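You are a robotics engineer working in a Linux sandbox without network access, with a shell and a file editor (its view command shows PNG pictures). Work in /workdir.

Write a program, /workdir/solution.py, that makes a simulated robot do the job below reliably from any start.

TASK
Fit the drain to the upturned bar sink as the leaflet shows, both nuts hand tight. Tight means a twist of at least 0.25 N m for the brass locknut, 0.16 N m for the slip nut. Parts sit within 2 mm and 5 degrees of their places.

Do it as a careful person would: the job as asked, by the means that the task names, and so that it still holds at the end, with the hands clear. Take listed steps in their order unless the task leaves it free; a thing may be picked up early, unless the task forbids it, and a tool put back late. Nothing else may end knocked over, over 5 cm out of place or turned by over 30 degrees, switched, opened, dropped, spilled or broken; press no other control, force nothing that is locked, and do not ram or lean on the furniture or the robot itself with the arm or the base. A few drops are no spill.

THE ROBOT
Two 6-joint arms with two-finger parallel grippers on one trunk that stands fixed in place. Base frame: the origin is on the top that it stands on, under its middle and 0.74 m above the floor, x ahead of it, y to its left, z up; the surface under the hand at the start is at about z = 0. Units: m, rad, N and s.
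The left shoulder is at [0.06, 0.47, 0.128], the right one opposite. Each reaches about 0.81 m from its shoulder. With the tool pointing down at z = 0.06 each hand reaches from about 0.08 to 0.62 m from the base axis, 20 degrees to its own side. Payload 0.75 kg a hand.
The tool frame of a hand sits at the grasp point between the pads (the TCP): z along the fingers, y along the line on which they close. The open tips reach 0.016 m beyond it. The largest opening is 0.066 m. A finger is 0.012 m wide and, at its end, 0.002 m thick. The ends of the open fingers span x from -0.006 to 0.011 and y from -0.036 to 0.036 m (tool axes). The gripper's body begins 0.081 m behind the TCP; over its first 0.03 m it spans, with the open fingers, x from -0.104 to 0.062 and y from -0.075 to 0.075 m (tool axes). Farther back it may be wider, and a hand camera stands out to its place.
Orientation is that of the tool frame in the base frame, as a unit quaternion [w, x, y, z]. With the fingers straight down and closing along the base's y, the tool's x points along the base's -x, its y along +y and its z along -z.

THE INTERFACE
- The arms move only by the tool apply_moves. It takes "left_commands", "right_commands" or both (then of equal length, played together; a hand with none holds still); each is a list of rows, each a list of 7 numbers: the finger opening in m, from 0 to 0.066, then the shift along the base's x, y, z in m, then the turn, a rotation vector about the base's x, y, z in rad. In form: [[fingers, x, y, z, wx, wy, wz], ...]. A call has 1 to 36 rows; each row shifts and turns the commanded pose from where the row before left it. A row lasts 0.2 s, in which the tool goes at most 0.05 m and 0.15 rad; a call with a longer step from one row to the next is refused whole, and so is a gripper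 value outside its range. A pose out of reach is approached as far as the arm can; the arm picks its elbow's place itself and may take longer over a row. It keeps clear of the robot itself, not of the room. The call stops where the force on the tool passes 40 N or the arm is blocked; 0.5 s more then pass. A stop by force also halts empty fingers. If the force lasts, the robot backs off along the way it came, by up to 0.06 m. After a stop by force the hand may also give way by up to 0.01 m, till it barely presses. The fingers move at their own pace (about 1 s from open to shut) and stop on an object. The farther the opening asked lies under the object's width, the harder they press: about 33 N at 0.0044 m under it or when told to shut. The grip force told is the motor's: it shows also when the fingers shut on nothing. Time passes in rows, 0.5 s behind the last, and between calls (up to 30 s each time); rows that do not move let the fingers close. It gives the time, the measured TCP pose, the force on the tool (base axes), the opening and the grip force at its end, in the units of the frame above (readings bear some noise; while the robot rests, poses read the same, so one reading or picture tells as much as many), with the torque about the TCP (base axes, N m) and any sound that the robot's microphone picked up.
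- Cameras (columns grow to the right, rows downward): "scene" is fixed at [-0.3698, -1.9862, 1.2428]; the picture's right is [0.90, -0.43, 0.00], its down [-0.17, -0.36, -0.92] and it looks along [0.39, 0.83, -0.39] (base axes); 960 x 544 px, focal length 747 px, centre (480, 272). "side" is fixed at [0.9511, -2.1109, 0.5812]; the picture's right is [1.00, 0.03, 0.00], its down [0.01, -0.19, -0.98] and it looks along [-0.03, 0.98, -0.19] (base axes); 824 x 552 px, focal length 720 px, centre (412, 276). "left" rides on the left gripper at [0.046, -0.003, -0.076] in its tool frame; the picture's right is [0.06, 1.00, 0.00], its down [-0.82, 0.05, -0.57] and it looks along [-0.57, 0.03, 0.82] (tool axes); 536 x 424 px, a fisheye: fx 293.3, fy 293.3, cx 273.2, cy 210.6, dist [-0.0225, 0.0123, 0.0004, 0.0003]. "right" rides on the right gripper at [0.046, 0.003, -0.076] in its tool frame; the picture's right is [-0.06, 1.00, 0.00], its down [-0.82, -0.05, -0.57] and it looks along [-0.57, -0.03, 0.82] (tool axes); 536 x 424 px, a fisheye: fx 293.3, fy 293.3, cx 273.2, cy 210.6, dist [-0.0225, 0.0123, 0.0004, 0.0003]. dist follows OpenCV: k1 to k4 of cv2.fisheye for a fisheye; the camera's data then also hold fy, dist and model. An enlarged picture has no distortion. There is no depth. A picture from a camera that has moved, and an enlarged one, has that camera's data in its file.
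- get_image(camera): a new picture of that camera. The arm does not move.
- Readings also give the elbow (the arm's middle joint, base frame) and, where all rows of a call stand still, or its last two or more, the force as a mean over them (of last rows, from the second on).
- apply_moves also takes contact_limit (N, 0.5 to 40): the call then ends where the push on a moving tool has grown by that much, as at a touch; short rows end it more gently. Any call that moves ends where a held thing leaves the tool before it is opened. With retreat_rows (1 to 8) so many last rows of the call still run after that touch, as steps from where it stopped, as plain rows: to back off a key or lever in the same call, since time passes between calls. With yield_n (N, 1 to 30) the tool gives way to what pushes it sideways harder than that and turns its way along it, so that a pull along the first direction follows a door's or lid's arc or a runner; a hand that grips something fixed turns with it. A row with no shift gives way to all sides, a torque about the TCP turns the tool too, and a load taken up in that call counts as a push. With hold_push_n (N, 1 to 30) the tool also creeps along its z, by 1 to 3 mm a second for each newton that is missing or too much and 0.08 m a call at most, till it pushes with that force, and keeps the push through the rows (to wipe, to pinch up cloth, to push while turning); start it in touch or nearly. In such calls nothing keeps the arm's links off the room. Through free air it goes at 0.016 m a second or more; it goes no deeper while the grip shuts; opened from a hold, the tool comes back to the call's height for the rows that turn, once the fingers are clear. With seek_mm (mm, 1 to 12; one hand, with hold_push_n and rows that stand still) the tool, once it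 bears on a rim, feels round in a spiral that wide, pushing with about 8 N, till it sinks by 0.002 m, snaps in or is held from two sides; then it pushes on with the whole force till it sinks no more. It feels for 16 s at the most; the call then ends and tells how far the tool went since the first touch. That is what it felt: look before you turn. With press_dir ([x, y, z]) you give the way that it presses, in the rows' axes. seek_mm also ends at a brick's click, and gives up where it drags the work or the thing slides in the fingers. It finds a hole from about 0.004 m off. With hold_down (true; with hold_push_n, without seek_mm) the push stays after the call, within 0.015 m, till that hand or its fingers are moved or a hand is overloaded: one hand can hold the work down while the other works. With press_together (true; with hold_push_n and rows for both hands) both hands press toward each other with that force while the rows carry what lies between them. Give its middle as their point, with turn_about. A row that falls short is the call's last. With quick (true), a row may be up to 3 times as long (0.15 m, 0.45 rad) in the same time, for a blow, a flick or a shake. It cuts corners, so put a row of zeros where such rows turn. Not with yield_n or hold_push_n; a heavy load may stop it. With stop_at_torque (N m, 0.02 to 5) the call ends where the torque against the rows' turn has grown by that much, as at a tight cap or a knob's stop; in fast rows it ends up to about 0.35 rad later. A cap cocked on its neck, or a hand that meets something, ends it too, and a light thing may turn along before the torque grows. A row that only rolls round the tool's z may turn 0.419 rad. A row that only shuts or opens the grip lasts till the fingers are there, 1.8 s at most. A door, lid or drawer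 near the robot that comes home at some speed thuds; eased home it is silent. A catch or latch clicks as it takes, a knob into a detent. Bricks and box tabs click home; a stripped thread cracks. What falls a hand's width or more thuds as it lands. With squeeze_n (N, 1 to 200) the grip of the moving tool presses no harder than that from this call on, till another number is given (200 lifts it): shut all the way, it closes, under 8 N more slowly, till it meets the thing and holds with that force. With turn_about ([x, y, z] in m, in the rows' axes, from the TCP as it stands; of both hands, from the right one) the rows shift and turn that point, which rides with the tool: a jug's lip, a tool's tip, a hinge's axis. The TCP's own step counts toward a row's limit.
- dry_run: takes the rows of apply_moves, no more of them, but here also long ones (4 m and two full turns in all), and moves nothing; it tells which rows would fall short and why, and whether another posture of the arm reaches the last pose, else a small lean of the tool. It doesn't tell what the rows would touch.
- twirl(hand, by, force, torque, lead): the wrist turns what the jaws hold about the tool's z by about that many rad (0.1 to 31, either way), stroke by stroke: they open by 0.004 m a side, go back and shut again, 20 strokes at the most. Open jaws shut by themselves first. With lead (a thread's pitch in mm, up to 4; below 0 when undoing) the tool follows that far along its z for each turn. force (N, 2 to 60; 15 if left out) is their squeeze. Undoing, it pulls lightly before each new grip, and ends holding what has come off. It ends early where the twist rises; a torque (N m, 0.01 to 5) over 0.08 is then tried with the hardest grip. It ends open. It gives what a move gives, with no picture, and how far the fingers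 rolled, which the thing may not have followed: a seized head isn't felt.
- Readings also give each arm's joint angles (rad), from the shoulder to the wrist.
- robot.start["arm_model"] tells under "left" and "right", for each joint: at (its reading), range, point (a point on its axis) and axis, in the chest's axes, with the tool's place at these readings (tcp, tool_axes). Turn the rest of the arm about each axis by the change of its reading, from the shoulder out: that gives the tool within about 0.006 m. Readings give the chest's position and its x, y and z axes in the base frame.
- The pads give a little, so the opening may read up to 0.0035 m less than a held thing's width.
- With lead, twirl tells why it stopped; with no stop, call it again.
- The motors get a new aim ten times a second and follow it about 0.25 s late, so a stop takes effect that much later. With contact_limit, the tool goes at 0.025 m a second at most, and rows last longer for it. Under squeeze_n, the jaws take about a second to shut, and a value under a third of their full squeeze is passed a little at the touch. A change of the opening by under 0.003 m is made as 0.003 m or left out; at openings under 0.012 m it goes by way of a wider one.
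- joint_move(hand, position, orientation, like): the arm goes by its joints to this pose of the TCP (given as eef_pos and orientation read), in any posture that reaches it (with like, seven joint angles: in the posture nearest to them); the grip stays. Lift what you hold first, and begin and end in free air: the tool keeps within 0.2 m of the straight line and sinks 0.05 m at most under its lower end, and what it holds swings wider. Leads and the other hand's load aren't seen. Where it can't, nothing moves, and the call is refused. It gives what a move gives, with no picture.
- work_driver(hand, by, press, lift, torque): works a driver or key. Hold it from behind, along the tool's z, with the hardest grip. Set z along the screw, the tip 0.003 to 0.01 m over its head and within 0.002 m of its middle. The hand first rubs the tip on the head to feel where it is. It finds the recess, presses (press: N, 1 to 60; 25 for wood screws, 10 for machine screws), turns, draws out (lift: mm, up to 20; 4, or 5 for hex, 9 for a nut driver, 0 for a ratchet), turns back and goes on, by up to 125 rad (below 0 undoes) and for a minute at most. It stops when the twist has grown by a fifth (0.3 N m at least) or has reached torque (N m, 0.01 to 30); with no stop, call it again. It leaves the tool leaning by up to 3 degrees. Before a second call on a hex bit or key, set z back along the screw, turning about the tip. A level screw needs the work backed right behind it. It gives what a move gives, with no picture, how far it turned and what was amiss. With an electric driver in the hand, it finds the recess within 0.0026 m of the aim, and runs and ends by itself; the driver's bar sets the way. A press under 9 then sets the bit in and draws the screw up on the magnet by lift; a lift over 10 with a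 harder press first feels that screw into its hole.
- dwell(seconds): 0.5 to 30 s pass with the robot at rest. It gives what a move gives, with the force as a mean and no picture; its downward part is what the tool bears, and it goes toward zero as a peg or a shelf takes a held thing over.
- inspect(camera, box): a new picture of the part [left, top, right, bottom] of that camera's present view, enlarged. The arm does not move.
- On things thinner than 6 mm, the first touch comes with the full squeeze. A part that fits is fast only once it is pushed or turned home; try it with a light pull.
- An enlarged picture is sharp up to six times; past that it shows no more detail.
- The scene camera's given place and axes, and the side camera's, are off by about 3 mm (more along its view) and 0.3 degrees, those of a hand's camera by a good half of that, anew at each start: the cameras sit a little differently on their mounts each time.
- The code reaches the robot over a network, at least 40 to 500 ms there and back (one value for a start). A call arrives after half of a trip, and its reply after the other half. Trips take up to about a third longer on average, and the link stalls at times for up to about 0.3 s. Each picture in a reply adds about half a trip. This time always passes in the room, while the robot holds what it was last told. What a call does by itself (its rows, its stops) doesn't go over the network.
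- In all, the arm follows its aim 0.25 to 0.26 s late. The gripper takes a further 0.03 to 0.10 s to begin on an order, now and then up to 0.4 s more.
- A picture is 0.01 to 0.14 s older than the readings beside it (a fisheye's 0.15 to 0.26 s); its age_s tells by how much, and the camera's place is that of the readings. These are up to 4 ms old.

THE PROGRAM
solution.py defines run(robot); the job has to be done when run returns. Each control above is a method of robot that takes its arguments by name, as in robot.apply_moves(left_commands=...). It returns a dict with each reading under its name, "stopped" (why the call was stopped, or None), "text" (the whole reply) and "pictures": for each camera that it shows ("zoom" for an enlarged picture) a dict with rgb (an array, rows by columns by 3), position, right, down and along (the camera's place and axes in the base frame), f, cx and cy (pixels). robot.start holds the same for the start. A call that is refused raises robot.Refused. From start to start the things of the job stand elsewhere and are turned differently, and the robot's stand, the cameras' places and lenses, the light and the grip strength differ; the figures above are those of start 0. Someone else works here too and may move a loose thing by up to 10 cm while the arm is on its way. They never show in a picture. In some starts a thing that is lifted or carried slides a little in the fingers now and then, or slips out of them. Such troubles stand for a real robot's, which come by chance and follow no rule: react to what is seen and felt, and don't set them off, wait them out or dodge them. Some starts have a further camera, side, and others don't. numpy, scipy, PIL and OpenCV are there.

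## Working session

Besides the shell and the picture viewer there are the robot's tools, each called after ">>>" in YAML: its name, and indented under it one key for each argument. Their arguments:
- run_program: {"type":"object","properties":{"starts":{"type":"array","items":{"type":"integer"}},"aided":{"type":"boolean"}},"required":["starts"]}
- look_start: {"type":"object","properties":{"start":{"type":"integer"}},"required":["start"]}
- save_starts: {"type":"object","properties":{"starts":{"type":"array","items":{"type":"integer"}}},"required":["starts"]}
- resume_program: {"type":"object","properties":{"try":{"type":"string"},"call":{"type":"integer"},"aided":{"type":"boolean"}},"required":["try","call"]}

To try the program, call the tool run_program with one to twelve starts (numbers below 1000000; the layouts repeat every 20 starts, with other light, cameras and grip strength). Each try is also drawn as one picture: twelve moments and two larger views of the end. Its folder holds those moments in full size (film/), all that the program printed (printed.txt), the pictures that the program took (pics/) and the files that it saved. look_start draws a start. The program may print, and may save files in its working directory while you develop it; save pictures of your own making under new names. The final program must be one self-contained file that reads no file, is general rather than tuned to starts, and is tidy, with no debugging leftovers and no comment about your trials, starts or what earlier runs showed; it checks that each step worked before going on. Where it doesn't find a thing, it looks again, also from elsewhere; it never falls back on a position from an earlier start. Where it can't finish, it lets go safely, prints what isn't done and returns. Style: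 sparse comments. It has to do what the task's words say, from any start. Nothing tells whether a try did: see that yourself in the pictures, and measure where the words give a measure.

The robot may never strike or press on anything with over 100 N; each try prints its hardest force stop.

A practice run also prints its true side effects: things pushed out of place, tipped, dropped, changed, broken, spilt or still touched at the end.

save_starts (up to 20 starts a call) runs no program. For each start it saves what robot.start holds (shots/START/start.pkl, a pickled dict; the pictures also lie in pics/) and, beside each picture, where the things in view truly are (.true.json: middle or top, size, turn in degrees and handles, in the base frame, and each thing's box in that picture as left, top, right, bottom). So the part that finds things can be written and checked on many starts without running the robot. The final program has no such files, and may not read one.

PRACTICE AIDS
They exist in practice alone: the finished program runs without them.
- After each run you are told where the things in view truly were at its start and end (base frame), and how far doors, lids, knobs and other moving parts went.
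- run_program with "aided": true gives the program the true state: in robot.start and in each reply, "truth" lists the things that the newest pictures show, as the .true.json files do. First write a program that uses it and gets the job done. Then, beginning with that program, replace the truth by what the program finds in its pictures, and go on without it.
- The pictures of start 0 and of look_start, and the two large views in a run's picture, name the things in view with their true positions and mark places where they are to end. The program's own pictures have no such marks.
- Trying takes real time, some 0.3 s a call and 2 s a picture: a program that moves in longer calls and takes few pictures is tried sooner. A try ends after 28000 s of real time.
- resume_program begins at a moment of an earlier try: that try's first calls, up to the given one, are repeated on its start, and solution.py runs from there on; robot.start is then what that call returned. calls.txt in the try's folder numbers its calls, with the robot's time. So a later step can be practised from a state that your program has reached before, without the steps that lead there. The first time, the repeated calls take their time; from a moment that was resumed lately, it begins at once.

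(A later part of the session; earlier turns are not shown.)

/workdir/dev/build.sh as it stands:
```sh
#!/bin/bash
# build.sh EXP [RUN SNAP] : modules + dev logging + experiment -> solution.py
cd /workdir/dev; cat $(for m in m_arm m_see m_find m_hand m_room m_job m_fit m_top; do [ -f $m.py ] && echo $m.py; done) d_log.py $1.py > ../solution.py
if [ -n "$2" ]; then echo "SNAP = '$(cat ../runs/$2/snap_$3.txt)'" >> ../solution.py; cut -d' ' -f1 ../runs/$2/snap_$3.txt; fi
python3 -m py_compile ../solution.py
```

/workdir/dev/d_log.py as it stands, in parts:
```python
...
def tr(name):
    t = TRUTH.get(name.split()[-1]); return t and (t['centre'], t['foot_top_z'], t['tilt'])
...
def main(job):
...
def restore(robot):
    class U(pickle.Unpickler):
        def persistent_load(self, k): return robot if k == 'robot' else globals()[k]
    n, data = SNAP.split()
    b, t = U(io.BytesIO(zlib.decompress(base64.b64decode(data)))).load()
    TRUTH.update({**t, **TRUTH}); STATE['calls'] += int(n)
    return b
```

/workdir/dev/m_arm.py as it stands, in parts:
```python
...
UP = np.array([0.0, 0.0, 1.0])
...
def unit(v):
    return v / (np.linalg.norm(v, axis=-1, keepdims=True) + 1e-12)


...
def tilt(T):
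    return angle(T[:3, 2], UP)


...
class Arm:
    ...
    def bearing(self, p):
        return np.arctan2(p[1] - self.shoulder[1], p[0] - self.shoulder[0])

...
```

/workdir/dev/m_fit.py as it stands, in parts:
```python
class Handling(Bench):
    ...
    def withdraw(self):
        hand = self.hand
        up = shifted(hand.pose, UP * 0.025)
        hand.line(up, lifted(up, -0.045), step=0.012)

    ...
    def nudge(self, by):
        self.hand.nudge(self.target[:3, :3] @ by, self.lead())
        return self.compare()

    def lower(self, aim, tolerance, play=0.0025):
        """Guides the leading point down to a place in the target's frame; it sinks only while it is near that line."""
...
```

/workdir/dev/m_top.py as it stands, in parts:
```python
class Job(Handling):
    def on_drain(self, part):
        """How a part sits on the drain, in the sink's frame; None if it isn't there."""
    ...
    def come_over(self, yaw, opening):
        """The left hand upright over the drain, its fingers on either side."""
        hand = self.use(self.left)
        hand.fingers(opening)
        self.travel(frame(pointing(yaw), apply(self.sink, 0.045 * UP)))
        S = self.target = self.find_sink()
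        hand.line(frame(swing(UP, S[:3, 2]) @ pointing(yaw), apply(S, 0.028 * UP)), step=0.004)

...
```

```bash
cd /workdir/dev; cat m_fit.py m_top.py d_log.py; for e in e25 e27 e12 e17; do echo "#### $e"; cat $e.py; done
```

```text
class Handling(Bench):
    """Picking parts up and bringing them onto the drain."""

    def stance(self, hand, T, hold, rise, part=None):
        """The cost and the yaw of the best way to hold a part at T; with the part named, the fingers need room too."""
        best, own = (np.inf, 0.0), [part.name] if part else []
        for by in sorted(np.arange(-3, 3.1, 0.2), key=abs):
            cost, yaw = 0.08 * abs(by), hand.bearing(T[:3, 3]) + by
            if cost >= best[0]:
                break
            G = grip(T, hold, yaw)
            q = hand.posture(G)
            if q is None or hand.posture(shifted(G, T[:3, 2] * rise)) is None:
                continue
            cost += 0.5 * (max(0, 0.025 - self.room.clearance(hand, q, BODY, own)) / 0.017) ** 2
            if part:
                fingers = apply(G, finger_points(part.opening))
                cost += 0.5 * (max(0, 0.006 - self.room.distance(fingers, own + ["table", "board"]).min()) / 0.005) ** 2
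                cost += 30 * max(0, 0.002 - self.room.distance(fingers, own).min())
            best = min(best, (cost, yaw))
        return best

    def plan(self, part, T, goal, hands):
        """The cheapest way to take a part from T to a goal: cost, hand, hold and yaw."""
        best = (np.inf, None, None, 0.0)
        for lean, hand in product(np.arange(0, 1.01, 0.1), hands):
            cost, hold = lean + 4 * max(0, lean - part.lean), part.hold(lean)
            if cost < best[0]:
                cost += self.stance(hand, goal, hold, 0.04)[0]
            if cost < best[0]:
                here, yaw = self.stance(hand, T, hold, part.dip + 0.03, part)
                if cost + here < best[0]:
                    best = (cost + here, hand, hold, yaw)
        return best

    def free_spots(self, part):
        """Places on the board where the part could stand, those nearest to the left arm first."""
        P = apply(self.board, grid(range(-40, 101, 20), range(-60, 61, 20), [8]))
        P = P[self.room.distance(P, [part.name, "board", "table"]) > part.shape.radius + 0.012]
        P = P[np.argsort(np.linalg.norm(P - self.left.shoulder, axis=1))]
        return [upright([x, y, self.board[2, 3] - part.shape.foot]) for x, y, _ in P]

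    def goal(self, part):
        return lifted(self.sink, (self.tailpiece.seat if part is self.slip_nut else 0) - part.lead[2])

    def fetch(self, part):
        """Gets a part into a hand that can fit it; where neither reaches both, the right hands it on by the board."""
        best = self.plan(part, part.pose, self.goal(part), (self.left, self.right))
        note("plan", part.name, best[0], best[1] and best[1].name, best[1] and np.degrees(np.arccos(-best[2][2, 2])), np.degrees(best[3]))
        if best[0] > part.lean + 0.3:
            onward = [(self.plan(part, T, self.goal(part), [self.left])[0], T) for T in self.free_spots(part)[:12]]
            cost, spot = min(onward, key=lambda way: way[0], default=(np.inf, None))
            first = self.plan(part, part.pose, spot, [self.right]) if cost < np.inf else (np.inf,)
            note("relay", cost, first[0], None if spot is None else spot[:3, 3] * 1e3)
            if 0.15 + cost + first[0] < best[0]:
                self.pick(part, *first[1:])
                self.set_down(spot)
                best = self.plan(part, part.pose, self.goal(part), (self.left, self.right))
        if best[1] is None:
            raise Failed(f"the {part.name} is out of reach")
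        self.pick(part, *best[1:])

    def sight(self, part, across=0.003):
        T, support = self.refit(part, part.zoom(self.hand, part.pose), part.pose, across, 0.003)
        note("  sight", support, T[:3, 3] * 1e3, np.degrees(tilt(T)), "err", err(part, T), "F", self.hand.force)
        if support < 0.42:
            self.mark(part, None)
            raise Failed(f"the {part.name} is not where it was")
        self.mark(part, T)
        return T

    def descend(self, goal, axis, touch=9.0):
        """Down to a pose in short steps, or until the tool bears on something."""
        hand = self.hand
        free = min(hand.force[2], 6.0)
        for _ in range(12):
            left = (hand.pose[:3, 3] - goal[:3, 3]) @ axis
            if left < 0.0008 or hand.force[2] > free + touch:
                break
            hand.line(shifted(goal, axis * max(0, left - max(0.004, left / 3))), step=0.003)
        note("  down", twist(hand.pose, goal)[:3] * 1e3, hand.force)

    def pick(self, part, hand, hold, yaw):
        self.use(hand).fingers(part.opening)
        T = part.pose
        self.travel(grip(lifted(T, part.dip + 0.03), hold, yaw))
        self.mark(part, fit(hand.look(), [part.shape], T, spread(0.006, 0.004, 0.02), self.around(part))[0])
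        for height in (part.dip + 0.015, part.dip + 0.005, part.dip / 2)[:3 if part.dip > 0.02 else 2]:
            hand.line(grip(lifted(self.sight(part), height), hold, yaw), step=0.006)
        T = self.sight(part, 0.002)
        self.descend(grip(T, hold, yaw), T[:3, 2])
        T = self.sight(part, 0.002)
        off = twist(hand.pose, grip(T, hold, yaw))[:3]
        note("  off", off @ hand.pose[:3, :3] * 1e3, off * 1e3)
        down = off @ T[:3, 2] < -0.0015 and hand.force[2] < 10
        if down or np.linalg.norm(np.cross(off, T[:3, 2])) > 0.002:
            hand.nudge(off if down else off - T[:3, 2] * (off @ T[:3, 2]), hold[:3, 3])
        hand.fingers(0.0, part.squeeze)
        if abs(hand.width - part.width) > 0.004:
            note("  width", hand.width * 1e3)
            hand.fingers(part.opening)
            raise Failed(f"the fingers missed the {part.name}")
        self.held, self.hold = part, hold_of(hand.pose, T)
        self.mark(part, None)
        hand.line(shifted(hand.pose, T[:3, 2] * 0.035), step=0.008)
        self.see_held()

    def see_held(self, view=None, others=()):
        """Where the part sits in the fingers now."""
        part, hand = self.held, self.hand
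        if hand.width < part.width * 0.4:
            self.held = None
            raise Failed(f"the {part.name} has slipped out")
        close = view is not None
        view = view or part.zoom(hand, hand.pose @ self.hold)
        guess = hand.pose @ self.hold
        T, support = fit(view, [part.shape], guess, spread(0.001, 0.001, 0.02) if close else spread(0.002, 0.003, 0.05), others)
        if support < 0.55:
            U, share = fit(view, [part.shape], guess, spread(0.003, part.dip / 4 + 0.002, 0.15), others)
            if share > support + 0.05:
                T, support = U, share
        if not close: note("  held", support, hold_of(hand.pose, T)[:3, 3] * 1e3, np.degrees(np.arcsin(hold_of(hand.pose, T)[:2, 2])), hand.width * 1e3)
        self.part_support = support
        if support < 0.33:
            raise Failed(f"the {part.name} is not to be seen in the fingers")
        self.hold = hold_of(hand.pose, T)

    def let_go(self):
        part, hand = self.held, self.hand
        self.mark(part, hand.pose @ self.hold)
        self.held = None
        hand.fingers(0.016 if part.wall else part.opening)
        self.withdraw()

    def withdraw(self):
        hand = self.hand
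        up = shifted(hand.pose, UP * 0.025)
        hand.line(up, lifted(up, -0.045), step=0.012)

    def set_down(self, spot):
        yaw = self.stance(self.hand, spot, self.hold, 0.03, self.held)[1]
        self.travel(grip(lifted(spot, 0.03), self.hold, yaw))
        self.see_held()
        self.hand.line(grip(lifted(spot, 0.012), self.hold, yaw), step=0.005)
        self.descend(grip(spot, self.hold, yaw), UP, 6.0)
        self.let_go()

    def lead(self):
        """The point that goes first, in the tool's frame."""
        return apply(self.hold, self.held.lead) if self.held else 0.016 * UP

    def compare(self):
        """The leading point in the frame of what it goes onto, both from one picture."""
        hand = self.hand
        if self.held is self.slip_nut:
            view = hand.look(apply(hand.pose @ self.hold, -0.02 * UP), 0.05)
            self.see_held(view, [(TAILPIECE, self.target)])
            self.target, support = fit(view, [TAILPIECE], self.target, spread(0.002, 0.002, 0.015), self.around(self.tailpiece))
        else:
            view = hand.look(apply(self.target, -0.01 * UP), 0.06 if self.held else 0.075)
            if self.held:
                self.see_held(view, [(SHANK, self.target)])
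            self.target, support = self.fit_sink(view, self.target, spread(0.002, 0.0012, 0.01, 0.012))
        E = inverse(self.target) @ hand.pose
        note("  rel", apply(E, self.lead()) * 1e3, np.degrees((E @ self.hold if self.held else E)[:2, 2]), self.part_support if self.held else '', support, "H", self.lead() * 1e3, "S", self.target[:3, 3] * 1e3, deg(self.target[:3, :3])[:2], "F", hand.force)
        if support < 0.3:
            raise Failed("the drain is not to be seen")
        return apply(E, self.lead())

    def nudge(self, by):
        self.hand.nudge(self.target[:3, :3] @ by, self.lead())
        return self.compare()

    def lower(self, aim, tolerance, play=0.0025):
        """Guides the leading point down to a place in the target's frame; it sinks only while it is near that line."""
        at, stuck = self.compare(), 0
        for _ in range(20):
            off = aim - at
            aside = np.hypot(*off[:2])
            if aside < tolerance and off[2] > -0.0012:
                return at
            if aside > 0.015 or stuck == 3:
                break
            off[2] = np.clip(0.8 * off[2], -0.006, 0) if aside < play else 0
            last, at = at, self.nudge(off * min(1, 0.007 / np.linalg.norm(off)))
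            if off[2] < -0.0025:
                stuck = stuck + 1 if at[2] > last[2] - 0.0007 else 0
        raise Failed(f"the {self.hand.name} hand does not get down to its place")

    def insert(self, lead_in, depth):
        """Into a close fit: the part is tipped, its low edge goes in first, and that draws the rest to the middle."""
        for _ in range(5):
            at = self.lower(0.0022 * lead_in + 0.003 * UP, 0.0008, 0.002)
            at = self.nudge(-0.0008 * lead_in - 0.0015 * UP - at)
            for _ in range(8):
                if at[2] < 0.001 - depth:
                    break
                last, at = at, self.nudge(np.r_[-0.5 * at[:2], max(-0.003 if at[2] > -0.004 else -0.005, -depth - at[2])])
                if at[2] > last[2] - 0.0005:
                    break
            note("  IN?", at * 1e3)
            if at[2] < -0.004:
                return
            self.nudge(0.0022 * lead_in + 0.007 * UP - at)
        raise Failed(f"the {self.held.name} does not go in")

    def put(self, part):
        hand, goal = self.hand, self.goal(part)
        cost, yaw = self.stance(hand, goal, self.hold, 0.04)
        if cost > 2:
            raise Failed(f"the {part.name} sits badly in the fingers")
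        side = turn(UP * yaw)[:, 1]
        tipped = turn(np.cross(UP, side) * part.tip)

        def over(target, height):
            R = tipped @ target[:3, :3]
            return grip(frame(R, apply(target, UP * height) - R @ part.lead), self.hold, yaw)

        self.travel(over(lifted(goal, part.lead[2]), 0.04))
        self.see_held()
        if part is self.slip_nut:
            self.target = fit(hand.look(), [TAILPIECE], self.tailpiece.pose, spread(0.004, 0.003, 0.03), self.around(self.tailpiece))[0]
        else:
            self.target = self.find_sink()
        self.compare()
        hand.line(over(self.target, 0.028 if part is self.slip_nut else 0.02), step=0.004)
        snapshot(self, part.name[:4] + "_over")
        if part is self.gasket:
            tips = apply(inverse(self.hold), grid((-2.3, 8.3), [0], [16]))[:, 2].min()
            self.lower(UP * max(0.002, 0.004 + part.shape.foot - tips), 0.0008)
        elif part.tip:
            self.insert(self.target[:3, :3].T @ side * (1 if part is self.slip_nut else -1), 0.014 if part is self.slip_nut else 0.007)
        else:
            self.lower(-0.013 * UP, 0.0007)
        snapshot(self, part.name[:4] + "_down")
        self.let_go()


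class Job(Handling):
    def on_drain(self, part):
        """How a part sits on the drain, in the sink's frame; None if it isn't there."""
        S = self.target = self.find_sink()
        guesses = [upright(UP * height) for height in part.rests]
        if part.shape.radius > 0.028:
            guesses += [frame(turn(way), UP * (-0.026 - part.shape.foot / 2)) for way in circle(6) * 0.35]
        view = self.hand.look(apply(S, UP * (part.rests[0] + part.shape.foot / 2)), max(0.055, -0.65 * part.shape.foot))
        S = self.fit_sink(view, S, spread(0.001, 0.001, 0.005, 0.005))[0]
        others = [(SHANK, S)] + [(other.shape, lifted(S, height)) for other, height in self.stack.items()]
        best = (0.0, None)
        for guess in guesses:
            T, support = fit(view, [part.shape], S @ guess, spread(0.001, 0.003, 0.1 if tilt(guess) else 0.03), others)
            note("    on?", part.name, (inverse(S) @ T)[:3, 3] * 1e3, np.degrees((inverse(S) @ T)[:2, 2]), support, stands_out(view, part.shape, T, others))
            if support > best[0]:
                best = (support, inverse(S) @ T)
        note("  on drain", part.name, best[0], best[1][:3, 3] * 1e3, np.degrees(best[1][:2, 2]), tr(part.name))
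        return best[1] if best[0] > 0.4 else None

    def come_over(self, yaw, opening):
        """The left hand upright over the drain, its fingers on either side."""
        hand = self.use(self.left)
        hand.fingers(opening)
        self.travel(frame(pointing(yaw), apply(self.sink, 0.045 * UP)))
        S = self.target = self.find_sink()
        hand.line(frame(swing(UP, S[:3, 2]) @ pointing(yaw), apply(S, 0.028 * UP)), step=0.004)

    def unhang(self, E):
        """Presses on the high side of a ring that has caught on the shank."""
        low, facing = self.sink[:3, :3] @ E[:3, 2], self.left.bearing(self.sink[:3, 3])
        self.come_over(facing + (np.arctan2(low[1], low[0]) - facing) % np.pi - np.pi / 2, 0.053)
        try:
            self.lower(-0.028 * UP, 0.002)
        finally:
            self.withdraw()


import pickle, time
np.set_printoptions(precision=1, suppress=True, linewidth=250)
LOG, TRUTH, TEXT, STATE = [], {}, [], dict(calls=0, t=0)
def truth_of(reply):
    return {t['name'].split()[-1]: t for t in reply.get('truth', [])}
def note(*a):
    TEXT.append(f"[{STATE['calls']} L{len(LOG)} {STATE['t']:.0f}s] " + ' '.join(f'{x:.2f}' if isinstance(x, float) else str(x) for x in a))
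class Spy:
    def __init__(self, robot):
        self.robot, self.start, self.Refused = robot, robot.start, robot.Refused
        TRUTH.update(truth_of(robot.start))
        for h in ('left', 'right'):
            if h not in self.start['pictures']:
                r = robot.get_image(camera=h); self.start['pictures'][h] = r['pictures'][h]; TRUTH.update(truth_of(r))
    def __getattr__(self, name):
        f = getattr(self.robot, name)
< truncated lines 294-365 >
...one
                b.withdraw()
        else: return
        b.mark(part, None)
        for k in range(3):
            snapshot(b, part.name[:4] + f'_put{k}')
            E = b.on_drain(part)
            if E is None or tilt(E) < 0.1 or part.shape.radius < .028: break
            try: b.unhang(E)
            except Failed as e: note('FAILED', e)
        b.stack[part] = part.rests[0]; b.mark_sink(b.sink)
        snapshot(b, part.name[:4] + '_done')
        note('DONE', part.name, tr(part.name), tr('sink')); print('DONE', part.name, tr(part.name))
run = main(job)
#### e27


def job(robot):
    b = restore(robot); hand, part = b.hand, b.gasket
    E = b.on_drain(part)
    low, facing = b.sink[:3, :3] @ E[:3, 2], b.left.bearing(b.sink[:3, 3])
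    b.come_over(facing + (np.arctan2(low[1], low[0]) - facing) % np.pi - np.pi / 2, OPEN)
    hand = b.hand
    low = unit(E[:3, 2] * [1, 1, 0])
    at = b.lower(low * 0.0094 - 0.012 * UP, 0.0008)
    print(at * 1e3, hand.force, tr('gasket'))
    for r, z in ((0.0094, -0.016), (0.0094, -0.019), (0.007, -0.0205), (0.004, -0.022), (0.003, -0.025)):
        at = b.nudge(low * r + z * UP - at)
        print(at * 1e3, hand.force, tr('gasket'))
    b.withdraw(); E = b.on_drain(part); print(E[:3, 3] * 1e3, np.degrees(E[:2, 2]), tr('gasket'))
run = main(job)
#### e12


class Part:
    def __init__(self, name, shape, inset, dip, opening=OPEN, wall=0.0, squeeze=12):
        self.name, self.shape, self.inset, self.dip, self.opening, self.wall, self.squeeze = name, shape, inset, dip, opening, wall, squeeze

    def grip(self, T, yaw, lean):
        R = swing(UP, T[:3, 2]) @ pointing(yaw, lean)
        x = 0.003 + 0.002 * lean
        z = 0.016 - (self.dip - self.inset - (0.0083 - x) * np.sin(lean)) / np.cos(lean)
        return frame(R, T[:3, 3] - T[:3, 2] * self.inset - R @ [x, self.wall, z])

P = dict(gasket=Part('gasket', GASKET, .0015, .0055, 0.024, 0.0271), washer=Part('washer', WASHER, .001, .006),
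         locknut=Part('locknut', LOCKNUT, .004, .0095), tailpiece=Part('tailpiece', TAILPIECE, .035, .045, 0.05), nut=Part('nut', SLIP_NUT, .007, .015))

def need(s, least, what):
    if s < least: raise Failed(f'{what} {s:.2f}')

def pick(h, part, T, yaw, lean):
    shape = part.shape
    h.fingers(part.opening, squeeze_n=200)
    for k, gap in enumerate((0.04, 0.018, 0.006)):
        G = shifted(part.grip(T, yaw, lean), T[:3, 2] * (gap + part.dip))
        h.travel(G, 0.2) if k == 0 else h.line(G)
        if k == 0:
            T, s = fit(h.look(), [shape], T, [.008] * 2 + [.004, .05, .05, 0])
        T, s = fit(h.look(apply(T, UP * shape.foot / 2), max(0.045, -0.65 * shape.foot)), [shape], T, [.003] * 3 + [.04, .04, 0])
        G = part.grip(T, yaw, lean); E = G[:3, 3] - h.pose[:3, 3]
        print('  aim', E * 1e3, deg(G[:3, :3] @ h.pose[:3, :3].T), round(s, 2))
        if s < 0.4:
            h.line(shifted(h.pose, UP * 0.04)); h.look(); part.tries = getattr(part, 'tries', 0) + 1; need(2, part.tries, 'aim')
            return pick(h, part, top_of(part.name), yaw, lean)
    if part.dip > 0.02: h.line(shifted(G, T[:3, 2] * 0.008), step=0.008)
    for k in range(8):
        h.line(shifted(G, T[:3, 2] * max(0, (h.pose[:3, 3] - G[:3, 3]) @ T[:3, 2] - 0.004)), step=0.003)
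        if (h.pose[:3, 3] - G[:3, 3]) @ T[:3, 2] < 0.001: break
    print('  down', k, (G[:3, 3] - h.pose[:3, 3]) * 1e3, h.force)
    T, s = fit(h.look(apply(T, UP * shape.foot / 2), max(0.045, -0.65 * shape.foot)), [shape], T, [.002] * 3 + [.04, .04, 0])
    if s < 0.35:
        print('  moved', s); h.line(shifted(h.pose, UP * 0.06)); h.look()
        return pick(h, part, top_of(part.name), yaw, lean)
    H = inverse(h.pose) @ T
    h.fingers(0.0, squeeze_n=part.squeeze)
    h.line(shifted(h.pose, T[:3, 2] * 0.04), step=0.01)
    return held(h, shape, H)

def held(h, shape, H):
    T, s = fit(h.look(apply(h.pose @ H, UP * shape.foot / 2), max(0.045, -0.65 * shape.foot)), [shape], h.pose @ H, [.002] * 3 + [.05, .05, 0])
    H = inverse(h.pose) @ T
    print('  held', H[:3, 3] * 1e3, np.degrees(np.arcsin(H[:2, 2])), round(s, 2), 'w', h.width, 'f', h.grip); need(s, 0.35, 'held')
    return H

def over(h, S, H, height):
    T = h.pose @ H
    R = swing(T[:3, 2], S[:3, 2]) @ h.pose[:3, :3]
    return frame(R, apply(S, UP * height) - R @ H[:3, 3])

def both(h, shape, S, H, on=()):
    v = h.look(apply(S, [0, 0, -0.01]), 0.06)
    T, s = fit(v, [shape], h.pose @ H, [.001] * 3 + [.02, .02, 0], [(SHANK, S)])
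    S, s2 = fit(v, [PADS, SHANK], S, [.002] * 3 + [.015] * 3, [(shape, T)] + [(x, shifted(S, S[:3, 2] * z)) for x, z in on])
    H = inverse(h.pose) @ T; E = inverse(S) @ T
    print('  rel', E[:3, 3] * 1e3, np.degrees(E[:2, 2]), round(s, 2), round(s2, 2), 'H', H[:3, 3] * 1e3, 'S', S[:3, 3] * 1e3, h.force)
    need(s, 0.3, 'part'); need(s2, 0.3, 'sink')
    return S, H, E


def place(h, part, H, S, lean, heights, on, seat=0.0):
    shape = part.shape
    G = frame(pointing(h.bearing(S[:3, 3]), lean), [0, 0, 0]); G[:3, 3] = S[:3, 3] + UP * (heights[0] + 0.012 - shape.foot) - G[:3, :3] @ H[:3, 3]
    h.travel(G, G[2, 3]); H = held(h, shape, H)
    S, s = fit(h.look(), [PADS, SHANK], S, [.008] * 3 + [.05] * 3, [(shape, h.pose @ H)]); print('  sink', S[:3, 3] * 1e3, deg(S[:3, :3]), round(s, 2))
    for z in heights:
        h.line(over(h, S, H, z - shape.foot), step=0.003)
        S, H, E = both(h, shape, S, H, on)
        for _ in range(3):
            if z > 0.007 or np.hypot(*E[:2, 3]) < (0.0007 if z == heights[-1] else 0.0015): break
            need(0.005, np.hypot(*E[:2, 3]), 'far')
            h.nudge(-S[:3, :2] @ E[:2, 3], H[:3, 3]); print('   nudge', end='')
            S, H, E = both(h, shape, S, H, on)
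    return S

def lean_for(h, p):
    return next(l for l in np.arange(0, 1.2, 0.05) if np.linalg.norm(p - 0.2 * pointing(h.bearing(p), l)[:, 2] - h.shoulder) < 0.578)

def park(h):
    p = np.array([0.3, 0.44 * np.sign(h.shoulder[1]), 0.28]); h.travel(frame(pointing(0), p), 0.28)

def sink_of(h, S, on=()):
    S, s = fit(h.look(), [PADS, SHANK], S, [.008] * 3 + [.05] * 3, [(x, shifted(S, S[:3, 2] * z)) for x, z in on])
    return sink_fine(h, S, on)

def sink_fine(h, S, on=()):
    S, s = fit(h.look(apply(S, UP * -0.02), 0.075), [PADS, SHANK], S, [.002] * 3 + [.015] * 3, [(x, shifted(S, S[:3, 2] * z)) for x, z in on])
    E = inverse(S) @ h.pose
    print('  tool in sink', E[:3, 3] * 1e3, np.degrees(E[:2, 2]), round(s, 2), h.force); need(s, .3, 'sink')
    return S

def roll(h, by, lead=0.0, step=0.4, **options):
    n = int(abs(by) / step) + 1
    z = h.forward(h.aim)[0][:3, 2]
    q = h.q[5]
    r = h.rows([[h.opening, *(z * lead * by / 6.283 / n), *(z * by / n)]] * n, **options)
    h.aim[5] += h.q[5] - q
    print('  roll', round(by, 2), round(h.q[5] - q, 3), r['time_s'], r['stopped'], r['left_wrist_torque'], r['left_force'], h.width, h.grip, h.pose[:3, 3] * 1e3)
    return r

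def job(robot):
    R = Hand(robot, 'right'); L = Hand(robot, 'left')
    L.calibrate()
    p = np.array([0.25, 0.1, 0.25]); L.travel(frame(pointing(L.bearing(p)), p), 0.25); L.look()
    S = top_of('sink'); c = S[:3, 3]; yaw = L.bearing(c)
    on = [(LOCKNUT, -0.017)]
    L.line(frame(pointing(yaw), c + UP * 0.04))
    S = sink_of(L, S, on)
    def goal(z): return S @ frame(pointing(yaw), [0, 0, z + 0.016])
    for z in (0.01, -0.005, -0.012, -0.02, -0.026):
        L.line(goal(z), step=0.003); S = sink_fine(L, S, on)
    print(L.axes[5], L.q)
    for k in range(7):
        roll(L, L.q[5] - 2.9); S = sink_fine(L, S, on)
        L.fingers(0.0, squeeze_n=15)
        r = roll(L, 5.8, 0.002, stop_at_torque=0.2)
        L.fingers(OPEN)
        S = sink_fine(L, S, on); print(tr('locknut'), TRUTH['locknut']['yaw'], TRUTH['sink']['yaw'], tr('sink'))
        if r['stopped']: break
run = main(job)
#### e17


class Part:
    def __init__(self, name, shape, inset, dip, opening=OPEN, wall=0.0, squeeze=12):
        self.name, self.shape, self.inset, self.dip, self.opening, self.wall, self.squeeze = name, shape, inset, dip, opening, wall, squeeze

    def grip(self, T, yaw, lean):
        R = swing(UP, T[:3, 2]) @ pointing(yaw, lean)
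        x = 0.003 + 0.002 * lean
        z = 0.016 - (self.dip - self.inset - (0.0083 - x) * np.sin(lean)) / np.cos(lean)
        return frame(R, T[:3, 3] - T[:3, 2] * self.inset - R @ [x, self.wall, z])

P = dict(gasket=Part('gasket', GASKET, .0015, .0055, 0.024, 0.0271), washer=Part('washer', WASHER, .001, .006),
         locknut=Part('locknut', LOCKNUT, .004, .0095), tailpiece=Part('tailpiece', TAILPIECE, .05, .06, 0.05, squeeze=25), nut=Part('nut', SLIP_NUT, .007, .015))

def need(s, least, what):
    if s < least: raise Failed(f'{what} {s:.2f}')

def pick(h, part, T, yaw, lean):
    shape = part.shape
    h.fingers(part.opening, squeeze_n=200)
    for k, gap in enumerate((0.04, 0.018, 0.006)):
        G = shifted(part.grip(T, yaw, lean), T[:3, 2] * (gap + part.dip))
        h.travel(G, 0.2) if k == 0 else h.line(G)
        if k == 0:
            T, s = fit(h.look(), [shape], T, [.008] * 2 + [.004, .05, .05, 0])
        T, s = fit(h.look(apply(T, UP * shape.foot / 2), max(0.045, -0.65 * shape.foot)), [shape], T, [.003] * 3 + [.04, .04, 0])
        G = part.grip(T, yaw, lean); E = G[:3, 3] - h.pose[:3, 3]
        print('  aim', E * 1e3, deg(G[:3, :3] @ h.pose[:3, :3].T), round(s, 2))
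        if s < 0.4:
            h.line(shifted(h.pose, UP * 0.04)); h.look(); part.tries = getattr(part, 'tries', 0) + 1; need(2, part.tries, 'aim')
            return pick(h, part, top_of(part.name), yaw, lean)
    if part.dip > 0.02: h.line(shifted(G, T[:3, 2] * 0.008), step=0.008)
    for k in range(8):
        h.line(shifted(G, T[:3, 2] * max(0, (h.pose[:3, 3] - G[:3, 3]) @ T[:3, 2] - 0.004)), step=0.003)
        if (h.pose[:3, 3] - G[:3, 3]) @ T[:3, 2] < 0.001: break
    print('  down', k, (G[:3, 3] - h.pose[:3, 3]) * 1e3, h.force)
    T, s = fit(h.look(apply(T, UP * shape.foot / 2), max(0.045, -0.65 * shape.foot)), [shape], T, [.002] * 3 + [.04, .04, 0])
    if s < 0.35:
        print('  moved', s); h.line(shifted(h.pose, UP * 0.06)); h.look()
        return pick(h, part, top_of(part.name), yaw, lean)
    H = inverse(h.pose) @ T
    h.fingers(0.0, squeeze_n=part.squeeze)
    h.line(shifted(h.pose, T[:3, 2] * 0.04), step=0.01)
    return held(h, shape, H)

def held(h, shape, H):
    T, s = fit(h.look(apply(h.pose @ H, UP * shape.foot / 2), max(0.045, -0.65 * shape.foot)), [shape], h.pose @ H, [.002] * 3 + [.05, .05, 0])
    H = inverse(h.pose) @ T
    print('  held', H[:3, 3] * 1e3, np.degrees(np.arcsin(H[:2, 2])), round(s, 2), 'w', h.width, 'f', h.grip); need(s, 0.35, 'held')
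    return H

def over(h, S, H, height):
    T = h.pose @ H
    R = swing(T[:3, 2], S[:3, 2]) @ h.pose[:3, :3]
    return frame(R, apply(S, UP * height) - R @ H[:3, 3])

def both(h, shape, S, H, on=()):
    v = h.look(apply(S, [0, 0, -0.01]), 0.06)
    T, s = fit(v, [shape], h.pose @ H, [.001] * 3 + [.02, .02, 0], [(SHANK, S)])
    S, s2 = fit(v, [PADS, SHANK], S, [.002] * 3 + [.015] * 3, [(shape, T)] + [(x, shifted(S, S[:3, 2] * z)) for x, z in on])
    H = inverse(h.pose) @ T; E = inverse(S) @ T
    print('  rel', E[:3, 3] * 1e3, np.degrees(E[:2, 2]), round(s, 2), round(s2, 2), 'H', H[:3, 3] * 1e3, 'S', S[:3, 3] * 1e3, h.force)
    need(s, 0.3, 'part'); need(s2, 0.3, 'sink')
    return S, H, E


def place(h, part, H, S, lean, heights, on, seat=0.0):
    shape = part.shape
    G = frame(pointing(h.bearing(S[:3, 3]), lean), [0, 0, 0]); G[:3, 3] = S[:3, 3] + UP * (heights[0] + 0.012 - shape.foot) - G[:3, :3] @ H[:3, 3]
    h.travel(G, G[2, 3]); H = held(h, shape, H)
    S, s = fit(h.look(), [PADS, SHANK], S, [.008] * 3 + [.05] * 3, [(shape, h.pose @ H)]); print('  sink', S[:3, 3] * 1e3, deg(S[:3, :3]), round(s, 2))
    for z in heights:
        h.line(over(h, S, H, z - shape.foot), step=0.003)
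        S, H, E = both(h, shape, S, H, on)
        for _ in range(3):
            if z > 0.007 or np.hypot(*E[:2, 3]) < (0.0007 if z == heights[-1] else 0.0015): break
            need(0.005, np.hypot(*E[:2, 3]), 'far')
            h.nudge(-S[:3, :2] @ E[:2, 3], H[:3, 3]); print('   nudge', end='')
            S, H, E = both(h, shape, S, H, on)
    return S

def lean_for(h, p):
    return next(l for l in np.arange(0, 1.2, 0.05) if np.linalg.norm(p - 0.2 * pointing(h.bearing(p), l)[:, 2] - h.shoulder) < 0.578)

def park(h):
    p = np.array([0.3, 0.44 * np.sign(h.shoulder[1]), 0.28]); h.travel(frame(pointing(0), p), 0.28)

def sink_of(h, S, on=()):
    S, s = fit(h.look(), [PADS, SHANK], S, [.008] * 3 + [.05] * 3, [(x, shifted(S, S[:3, 2] * z)) for x, z in on])
    return sink_fine(h, S, on)

def sink_fine(h, S, on=()):
    S, s = fit(h.look(apply(S, UP * -0.02), 0.075), [PADS, SHANK], S, [.002] * 3 + [.015] * 3, [(x, shifted(S, S[:3, 2] * z)) for x, z in on])
    E = inverse(S) @ h.pose
    print('  tool in sink', E[:3, 3] * 1e3, np.degrees(E[:2, 2]), round(s, 2), h.force); need(s, .3, 'sink')
    return S

def look3(h, S, z, show=True):
    U = shifted(S, S[:3, 2] * 0.1); N = shifted(S, S[:3, 2] * z)
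    v = h.look(apply(S, UP * -0.0), 0.085)
    S, s = fit(v, [PADS, SHANK], S, [.003] * 3 + [.02] * 3, [(TAILPIECE, U), (SLIP_NUT, N), (LOCKNUT, shifted(S, S[:3, 2] * -0.025))])
    N, s2 = fit(v, [SLIP_NUT], shifted(S, S[:3, 2] * z), [.001, .001, .002, .01, .01, 0], [(TAILPIECE, U)])
    E = inverse(S) @ h.pose
    if show: print('  grip in sink', apply(E, [0.004, 0, 0.010]) * 1e3, np.degrees(np.arcsin(E[2, :2])), round(s, 2), 'nut', (inverse(S) @ N)[:3, 3] * 1e3, round(s2, 2), 'S', S[:3, 3] * 1e3, h.force, TRUTH['tailpiece']['tilt'], TRUTH['nut']['yaw'], TRUTH['nut']['foot_top_z'][1], TRUTH['sink']['centre'][:2])
    return S, (inverse(S) @ N)[2, 3]

def job(robot):
    R = Hand(robot, 'right'); L = Hand(robot, 'left')
    L.calibrate()
    p = np.array([0.25, 0.1, 0.3]); L.travel(frame(pointing(L.bearing(p)), p), 0.3); L.look()
    S = top_of('sink'); c = S[:3, 3]; yaw = L.bearing(c); lean = np.radians(32); z = 0.016
    def goal(a, back=0.0):
        G = S @ P['nut'].grip(frame(np.eye(3), UP * z), yaw + a, lean); return shifted(G, -G[:3, 2] * back)
    L.travel(goal(0, 0.08), 0.2)
    S, s = fit(L.look(), [PADS, SHANK], S, [.008] * 3 + [.05] * 3, [(TAILPIECE, shifted(S, UP * 0.1)), (SLIP_NUT, shifted(S, UP * 0.016))]); print(s)
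    for back in (0.04, 0.015, 0.0):
        L.line(goal(0, back), step=0.005); S, z = look3(L, S, z)
    for a in (0.6, 1.2):
        L.line(*[goal(b) for b in np.arange(a - 0.5, a + 0.01, 0.1)]); S, z = look3(L, S, z)
    for k in range(3):
        L.line(goal(1.2)); L.fingers(0, squeeze_n=12)
        for a in (0.6, 0, -0.6, -1.2):
            L.line(*[goal(b) for b in np.arange(a + 0.5, a - 0.01, -0.1)]); S, z = look3(L, S, z); print('      ', L.width, L.reply['left_wrist_torque'])
        L.fingers(OPEN)
        for a in (0, 1.2):
            L.line(*[goal(b) for b in np.arange(a - 1.1, a + 0.01, 0.1)]); S, z = look3(L, S, z)
run = main(job)
```

```bash
cd /workdir/dev; cat d_log.py; cat e25.py; cat sv.py; ls ../runs | tail -12; cat ../start0/pics/*.true.json 2>/dev/null | head -50
```

```text
import pickle, time
np.set_printoptions(precision=1, suppress=True, linewidth=250)
LOG, TRUTH, TEXT, STATE = [], {}, [], dict(calls=0, t=0)
def truth_of(reply):
    return {t['name'].split()[-1]: t for t in reply.get('truth', [])}
def note(*a):
    TEXT.append(f"[{STATE['calls']} L{len(LOG)} {STATE['t']:.0f}s] " + ' '.join(f'{x:.2f}' if isinstance(x, float) else str(x) for x in a))
class Spy:
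    def __init__(self, robot):
        self.robot, self.start, self.Refused = robot, robot.start, robot.Refused
        TRUTH.update(truth_of(robot.start))
        for h in ('left', 'right'):
            if h not in self.start['pictures']:
                r = robot.get_image(camera=h); self.start['pictures'][h] = r['pictures'][h]; TRUTH.update(truth_of(r))
    def __getattr__(self, name):
        f = getattr(self.robot, name)
        def g(**k):
            r = f(**k)
            TRUTH.update(truth_of(r)); STATE['calls'] += 1; STATE['t'] = r.get('time_s', STATE['t'])
            LOG.append(('call', name, k, {a: b for a, b in r.items() if a not in ('pictures', 'truth')}))
            if r.get('stopped'): note('STOP', r['stopped'])
            return r
        return g
_fit = fit
def fit(view, shapes, guess, spread, others=(), fingers=True, search=True):
    T, s = _fit(view, shapes, guess, spread, others, fingers, search)
    LOG.append(('fit', [(type(x).__name__, vars(x)) for x in shapes], guess, list(spread), [(vars(x), P) for x, P in others], T, s, view.n))
    return T, s
_view = View.__init__
def _init(self, picture, tool, mount, width):
    _view(self, picture, tool, mount, width)
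    self.n = len(LOG)
    p = dict(picture); p['rgb'] = cv2.imencode('.jpg', picture['rgb'], [cv2.IMWRITE_JPEG_QUALITY, 97, cv2.IMWRITE_JPEG_SAMPLING_FACTOR, cv2.IMWRITE_JPEG_SAMPLING_FACTOR_444])[1]
    LOG.append(('view', p, tool.copy(), mount.copy(), width, dict(TRUTH)))
View.__init__ = _init
def deg(R): return np.degrees(turn_of(R))
def tr(name):
    t = TRUTH.get(name.split()[-1]); return t and (t['centre'], t['foot_top_z'], t['tilt'])
def err(part, T):
    t = TRUTH.get(part.name.split()[-1])
    return t and ((apply(T, UP * part.shape.foot / 2) - t['centre']) * 1e3, t['tilt'])
def main(job):
    def run(robot):
        t0 = time.time()
        try: job(Spy(robot))
        except Failed as e: print('FAILED', e)
        finally:
            pickle.dump(LOG, open('log.pkl', 'wb')); open('trace.txt', 'w').write('\n'.join(TEXT) + '\n')
            print('real', round(time.time() - t0), 'cpu', round(time.process_time()), 'pictures', sum(e[0] == 'view' for e in LOG))
    return run
import io, base64, zlib
class _P(pickle.Pickler):
    def persistent_id(self, o):
        if isinstance(o, Spy): return 'robot'
        if isinstance(o, (type, Lathe, Flat)):
            for k, v in list(globals().items()):
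                if v is o and k[0] != '_' and getattr(o, '__module__', '') == _P.__module__: return k
def snapshot(b, name):
    for h in (b.left, b.right):
        h.reply = {k: v for k, v in h.reply.items() if k not in ('pictures', 'truth', 'arm_model')}
        h.lens.rgb = h.lens.log = None
    f = io.BytesIO(); _P(f).dump((b, dict(TRUTH)))
    open(f'snap_{name}.txt', 'w').write(f"{STATE['calls']} " + base64.b64encode(zlib.compress(f.getvalue())).decode())
    note('SNAP', name, STATE['calls'])
def restore(robot):
    class U(pickle.Unpickler):
        def persistent_load(self, k): return robot if k == 'robot' else globals()[k]
    n, data = SNAP.split()
    b, t = U(io.BytesIO(zlib.decompress(base64.b64decode(data)))).load()
    TRUTH.update({**t, **TRUTH}); STATE['calls'] += int(n)
    return b


def job(robot):
    b = Job(robot); b.prepare(); snapshot(b, 'prep')
    for part in b.parts:
        if part.pose is None: b.search(part, b.board[:3, 3])
        for k in range(4):
            try:
                if b.held is None:
                    if part.pose is None: b.search(part, near)
                    near = part.pose[:3, 3]
                    b.fetch(part)
                b.put(part); break
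            except Failed as e:
                note('FAILED', e); print('FAILED', e)
                if b.hand.width < part.width * .4: b.held = None
                b.withdraw()
        else: return
        b.mark(part, None)
        for k in range(3):
            snapshot(b, part.name[:4] + f'_put{k}')
            E = b.on_drain(part)
            if E is None or tilt(E) < 0.1 or part.shape.radius < .028: break
            try: b.unhang(E)
            except Failed as e: note('FAILED', e)
        b.stack[part] = part.rests[0]; b.mark_sink(b.sink)
        snapshot(b, part.name[:4] + '_done')
        note('DONE', part.name, tr(part.name), tr('sink')); print('DONE', part.name, tr(part.name))
run = main(job)
from lib import *
# sv.py RUN a:b | n ... [w=WIDTH] : views at or just before log index n (or all within a:b), with their fits
L=load(sys.argv[1]);V=[i for i,e in enumerate(L) if e[0]=='view'];idx=[];w=None;raw=False
for a in sys.argv[2:]:
    if a=='raw': raw=True
    elif a[:2]=='w=': w=int(a[2:])
    elif ':' in a: lo,hi=map(int,a.split(':'));idx+=[i for i in V if lo<=i<=hi]
    else: idx.append(max(i for i in V if i<=int(a)))
c=min(len(idx),4 if len(idx)<=12 else 5)
sheet([label(view_of(L,i).rgb,str(i)) if raw else show_view(L,i) for i in idx],c,w or min(450,1500//c))
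036_start5
036_start8
037_start23
037_start8
038_start23
038_start8
039_start0
039_start4
039_start8
040_start8
041_start8
042_start8
```

```bash
cd /workdir/dev; sed -i 's/return apply(self.hold, self.held.lead) if self.held else 0.016 \* UP/return apply(self.hold, self.held.lead) if self.held else np.array([0.003, 0, 0.016])/' m_fit.py
cat > e28.py <<'E'


def job(robot):
    b = restore(robot); hand, part = b.hand, b.gasket
    for k in range(3):
        E = b.on_drain(part); print('E', E[:3, 3] * 1e3, np.degrees(E[:2, 2]), tr('gasket'), tr('sink'))
        if tilt(E) < 0.1: break
        low, facing = b.sink[:3, :3] @ E[:3, 2], b.left.bearing(b.sink[:3, 3])
        b.come_over(facing + (np.arctan2(low[1], low[0]) - facing) % np.pi - np.pi / 2, 0.052)
        hand = b.hand
        low = unit(E[:3, 2] * [1, 1, 0])
        at = b.lower(low * 0.0024 - 0.010 * UP, 0.0007)
        print(at * 1e3, low, hand.force, tr('gasket'))
        for r, z in ((0.0024, -0.014), (0.0024, -0.0175), (0, None), (-0.0015, None), (0, -0.025), (0, -0.03), (0, -0.035)):
            by = low * r - at; by[2] = -0.001 if z is None else max(-0.005, z - at[2])
            at = b.nudge(by)
            print(at * 1e3, hand.force, tr('gasket'))
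        b.withdraw()
run = main(job)
E
./build.sh e28 039_start8 gask_put0
```

```text
83
```

>>> resume_program:
  try: "039_start8"
  call: 83
  aided: true

```text
start 8: the program ran to its end; ended at 228 s after 106 calls; force stops 0; side effects: none; picture: runs/043_start8/film.png
truly, at the start (base frame, m): drain gasket middle [0.17, -0.113, 0.023], turned -92.0 degrees; friction washer middle [0.166, -0.209, 0.022], turned -92.0 degrees; flanged tailpiece middle [0.341, -0.169, 0.058], turned -92.0 degrees; brass locknut middle [0.37, -0.261, 0.015], turned -15.0 degrees; slip nut middle [0.37, -0.095, 0.022], turned 117.0 degrees; sink drain leaflet middle [0.522, -0.2, 0.133], turned -90.0 degrees; drain parts board middle [0.251, -0.165, 0.01], turned -92.0 degrees
truly, at the end (base frame, m): drain gasket middle [0.249, 0.094, 0.122], turned -57.0 degrees; friction washer middle [0.166, -0.209, 0.022], turned -92.0 degrees; flanged tailpiece middle [0.341, -0.169, 0.058], turned -92.0 degrees; brass locknut middle [0.37, -0.261, 0.015], turned -15.0 degrees; slip nut middle [0.37, -0.095, 0.022], turned 117.0 degrees; upturned bar sink middle [0.25, 0.092, 0.076], turned -90.0 degrees; drain parts board middle [0.251, -0.165, 0.01], turned -92.0 degrees; sink drain leaflet middle [0.522, -0.2, 0.133], turned -90.0 degrees
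E [ -1.4   0.3 -27.8] [-20.7   6.5] ([0.251, 0.091, 0.122], [0.103, 0.141], 23) ([0.252, 0.09, 0.076], [0.0, 0.151], 0)
[ -2.3   0.9 -13.4] [-1.   0.3  0. ] [ 0.9 -1.5  3. ] ([0.251, 0.091, 0.122], [0.103, 0.141], 23)
[ -2.2   0.8 -13.8] [ 1.2 -1.1  1.7] ([0.251, 0.091, 0.122], [0.103, 0.141], 23)
[ -1.6   0.3 -15.6] [ 1.3 -1.3  4.3] ([0.251, 0.091, 0.123], [0.107, 0.138], 18)
[ -0.4  -0.1 -17. ] [ 2.1 -1.8  2.9] ([0.251, 0.09, 0.122], [0.105, 0.138], 20)
[  2.    0.9 -17.6] [-0.3  0.   2.6] ([0.251, 0.09, 0.122], [0.105, 0.138], 20)
[  1.   -0.3 -23.6] [ 2.4 -2.5  3.2] ([0.25, 0.091, 0.126], [0.119, 0.134], 8)
[  0.9  -0.2 -29.2] [ 4.4 -5.7  4.7] ([0.251, 0.091, 0.123], [0.111, 0.136], 14)
[  0.6   0.6 -33.5] [ 4.  -3.9  3.4] ([0.251, 0.091, 0.121], [0.106, 0.137], 19)
E [ -2.1   0.3 -28. ] [-21.2   8.2] ([0.249, 0.091, 0.122], [0.103, 0.141], 24) ([0.251, 0.091, 0.076], [0.0, 0.151], 0)
[ -2.3   1.  -10.6] [-0.9  0.4  0. ] [ 1.8 -2.   2.7] ([0.249, 0.091, 0.122], [0.103, 0.141], 24)
[ -2.3   1.  -13.2] [ 1.  -2.6  2.4] ([0.249, 0.091, 0.122], [0.103, 0.141], 24)
[ -1.6   1.2 -17.9] [ 3.1 -4.1  3.5] ([0.25, 0.091, 0.122], [0.11, 0.133], 18)
[  0.5   0.3 -18.5] [ 0.5 -0.5  2. ] ([0.25, 0.091, 0.122], [0.108, 0.136], 19)
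[  1.1  -0.8 -18.7] [ 0.5 -2.5  1.4] ([0.25, 0.091, 0.122], [0.108, 0.136], 19)
[  2.   -0.5 -23.6] [ 2.4 -4.9  3.5] ([0.25, 0.092, 0.123], [0.106, 0.141], 21)
[  2.   -0.1 -26.5] [ 4.7 -6.   4.3] ([0.25, 0.092, 0.122], [0.105, 0.14], 22)
[  2.1   0.  -29.8] [ 7.7 -7.6 10.5] ([0.25, 0.092, 0.122], [0.106, 0.138], 22)
E [ -0.9   1.3 -28.2] [-6.2 20.6] ([0.249, 0.092, 0.122], [0.106, 0.138], 22) ([0.25, 0.091, 0.076], [0.0, 0.151], 0)
[-0.1  2.2 -9. ] [-0.3  1.   0. ] [ 3.3 -7.4  2.1] ([0.249, 0.092, 0.122], [0.106, 0.138], 22)
[ -1.6   3.  -15.5] [ 4.1 -7.8  1.4] ([0.249, 0.092, 0.122], [0.106, 0.138], 22)
[ -0.6   2.1 -15.7] [ 2.3 -6.   1.5] ([0.249, 0.092, 0.122], [0.106, 0.138], 22)
[  0.2   0.5 -16. ] [ 3.  -4.1  2. ] ([0.249, 0.092, 0.122], [0.105, 0.138], 22)
[  0.2  -1.7 -16.8] [ 2.7 -6.8  1.7] ([0.249, 0.092, 0.122], [0.105, 0.138], 22)
[  0.5  -1.  -21.7] [ 2.5 -7.2  1.6] ([0.249, 0.092, 0.122], [0.107, 0.137], 20)
[  0.6  -0.7 -26.2] [  5.  -10.7   4.2] ([0.249, 0.093, 0.125], [0.115, 0.136], 13)
[  0.5  -0.5 -28.9] [  6.5 -12.    5.3] ([0.249, 0.093, 0.124], [0.111, 0.137], 17)
real 92 cpu 5 pictures 55
```

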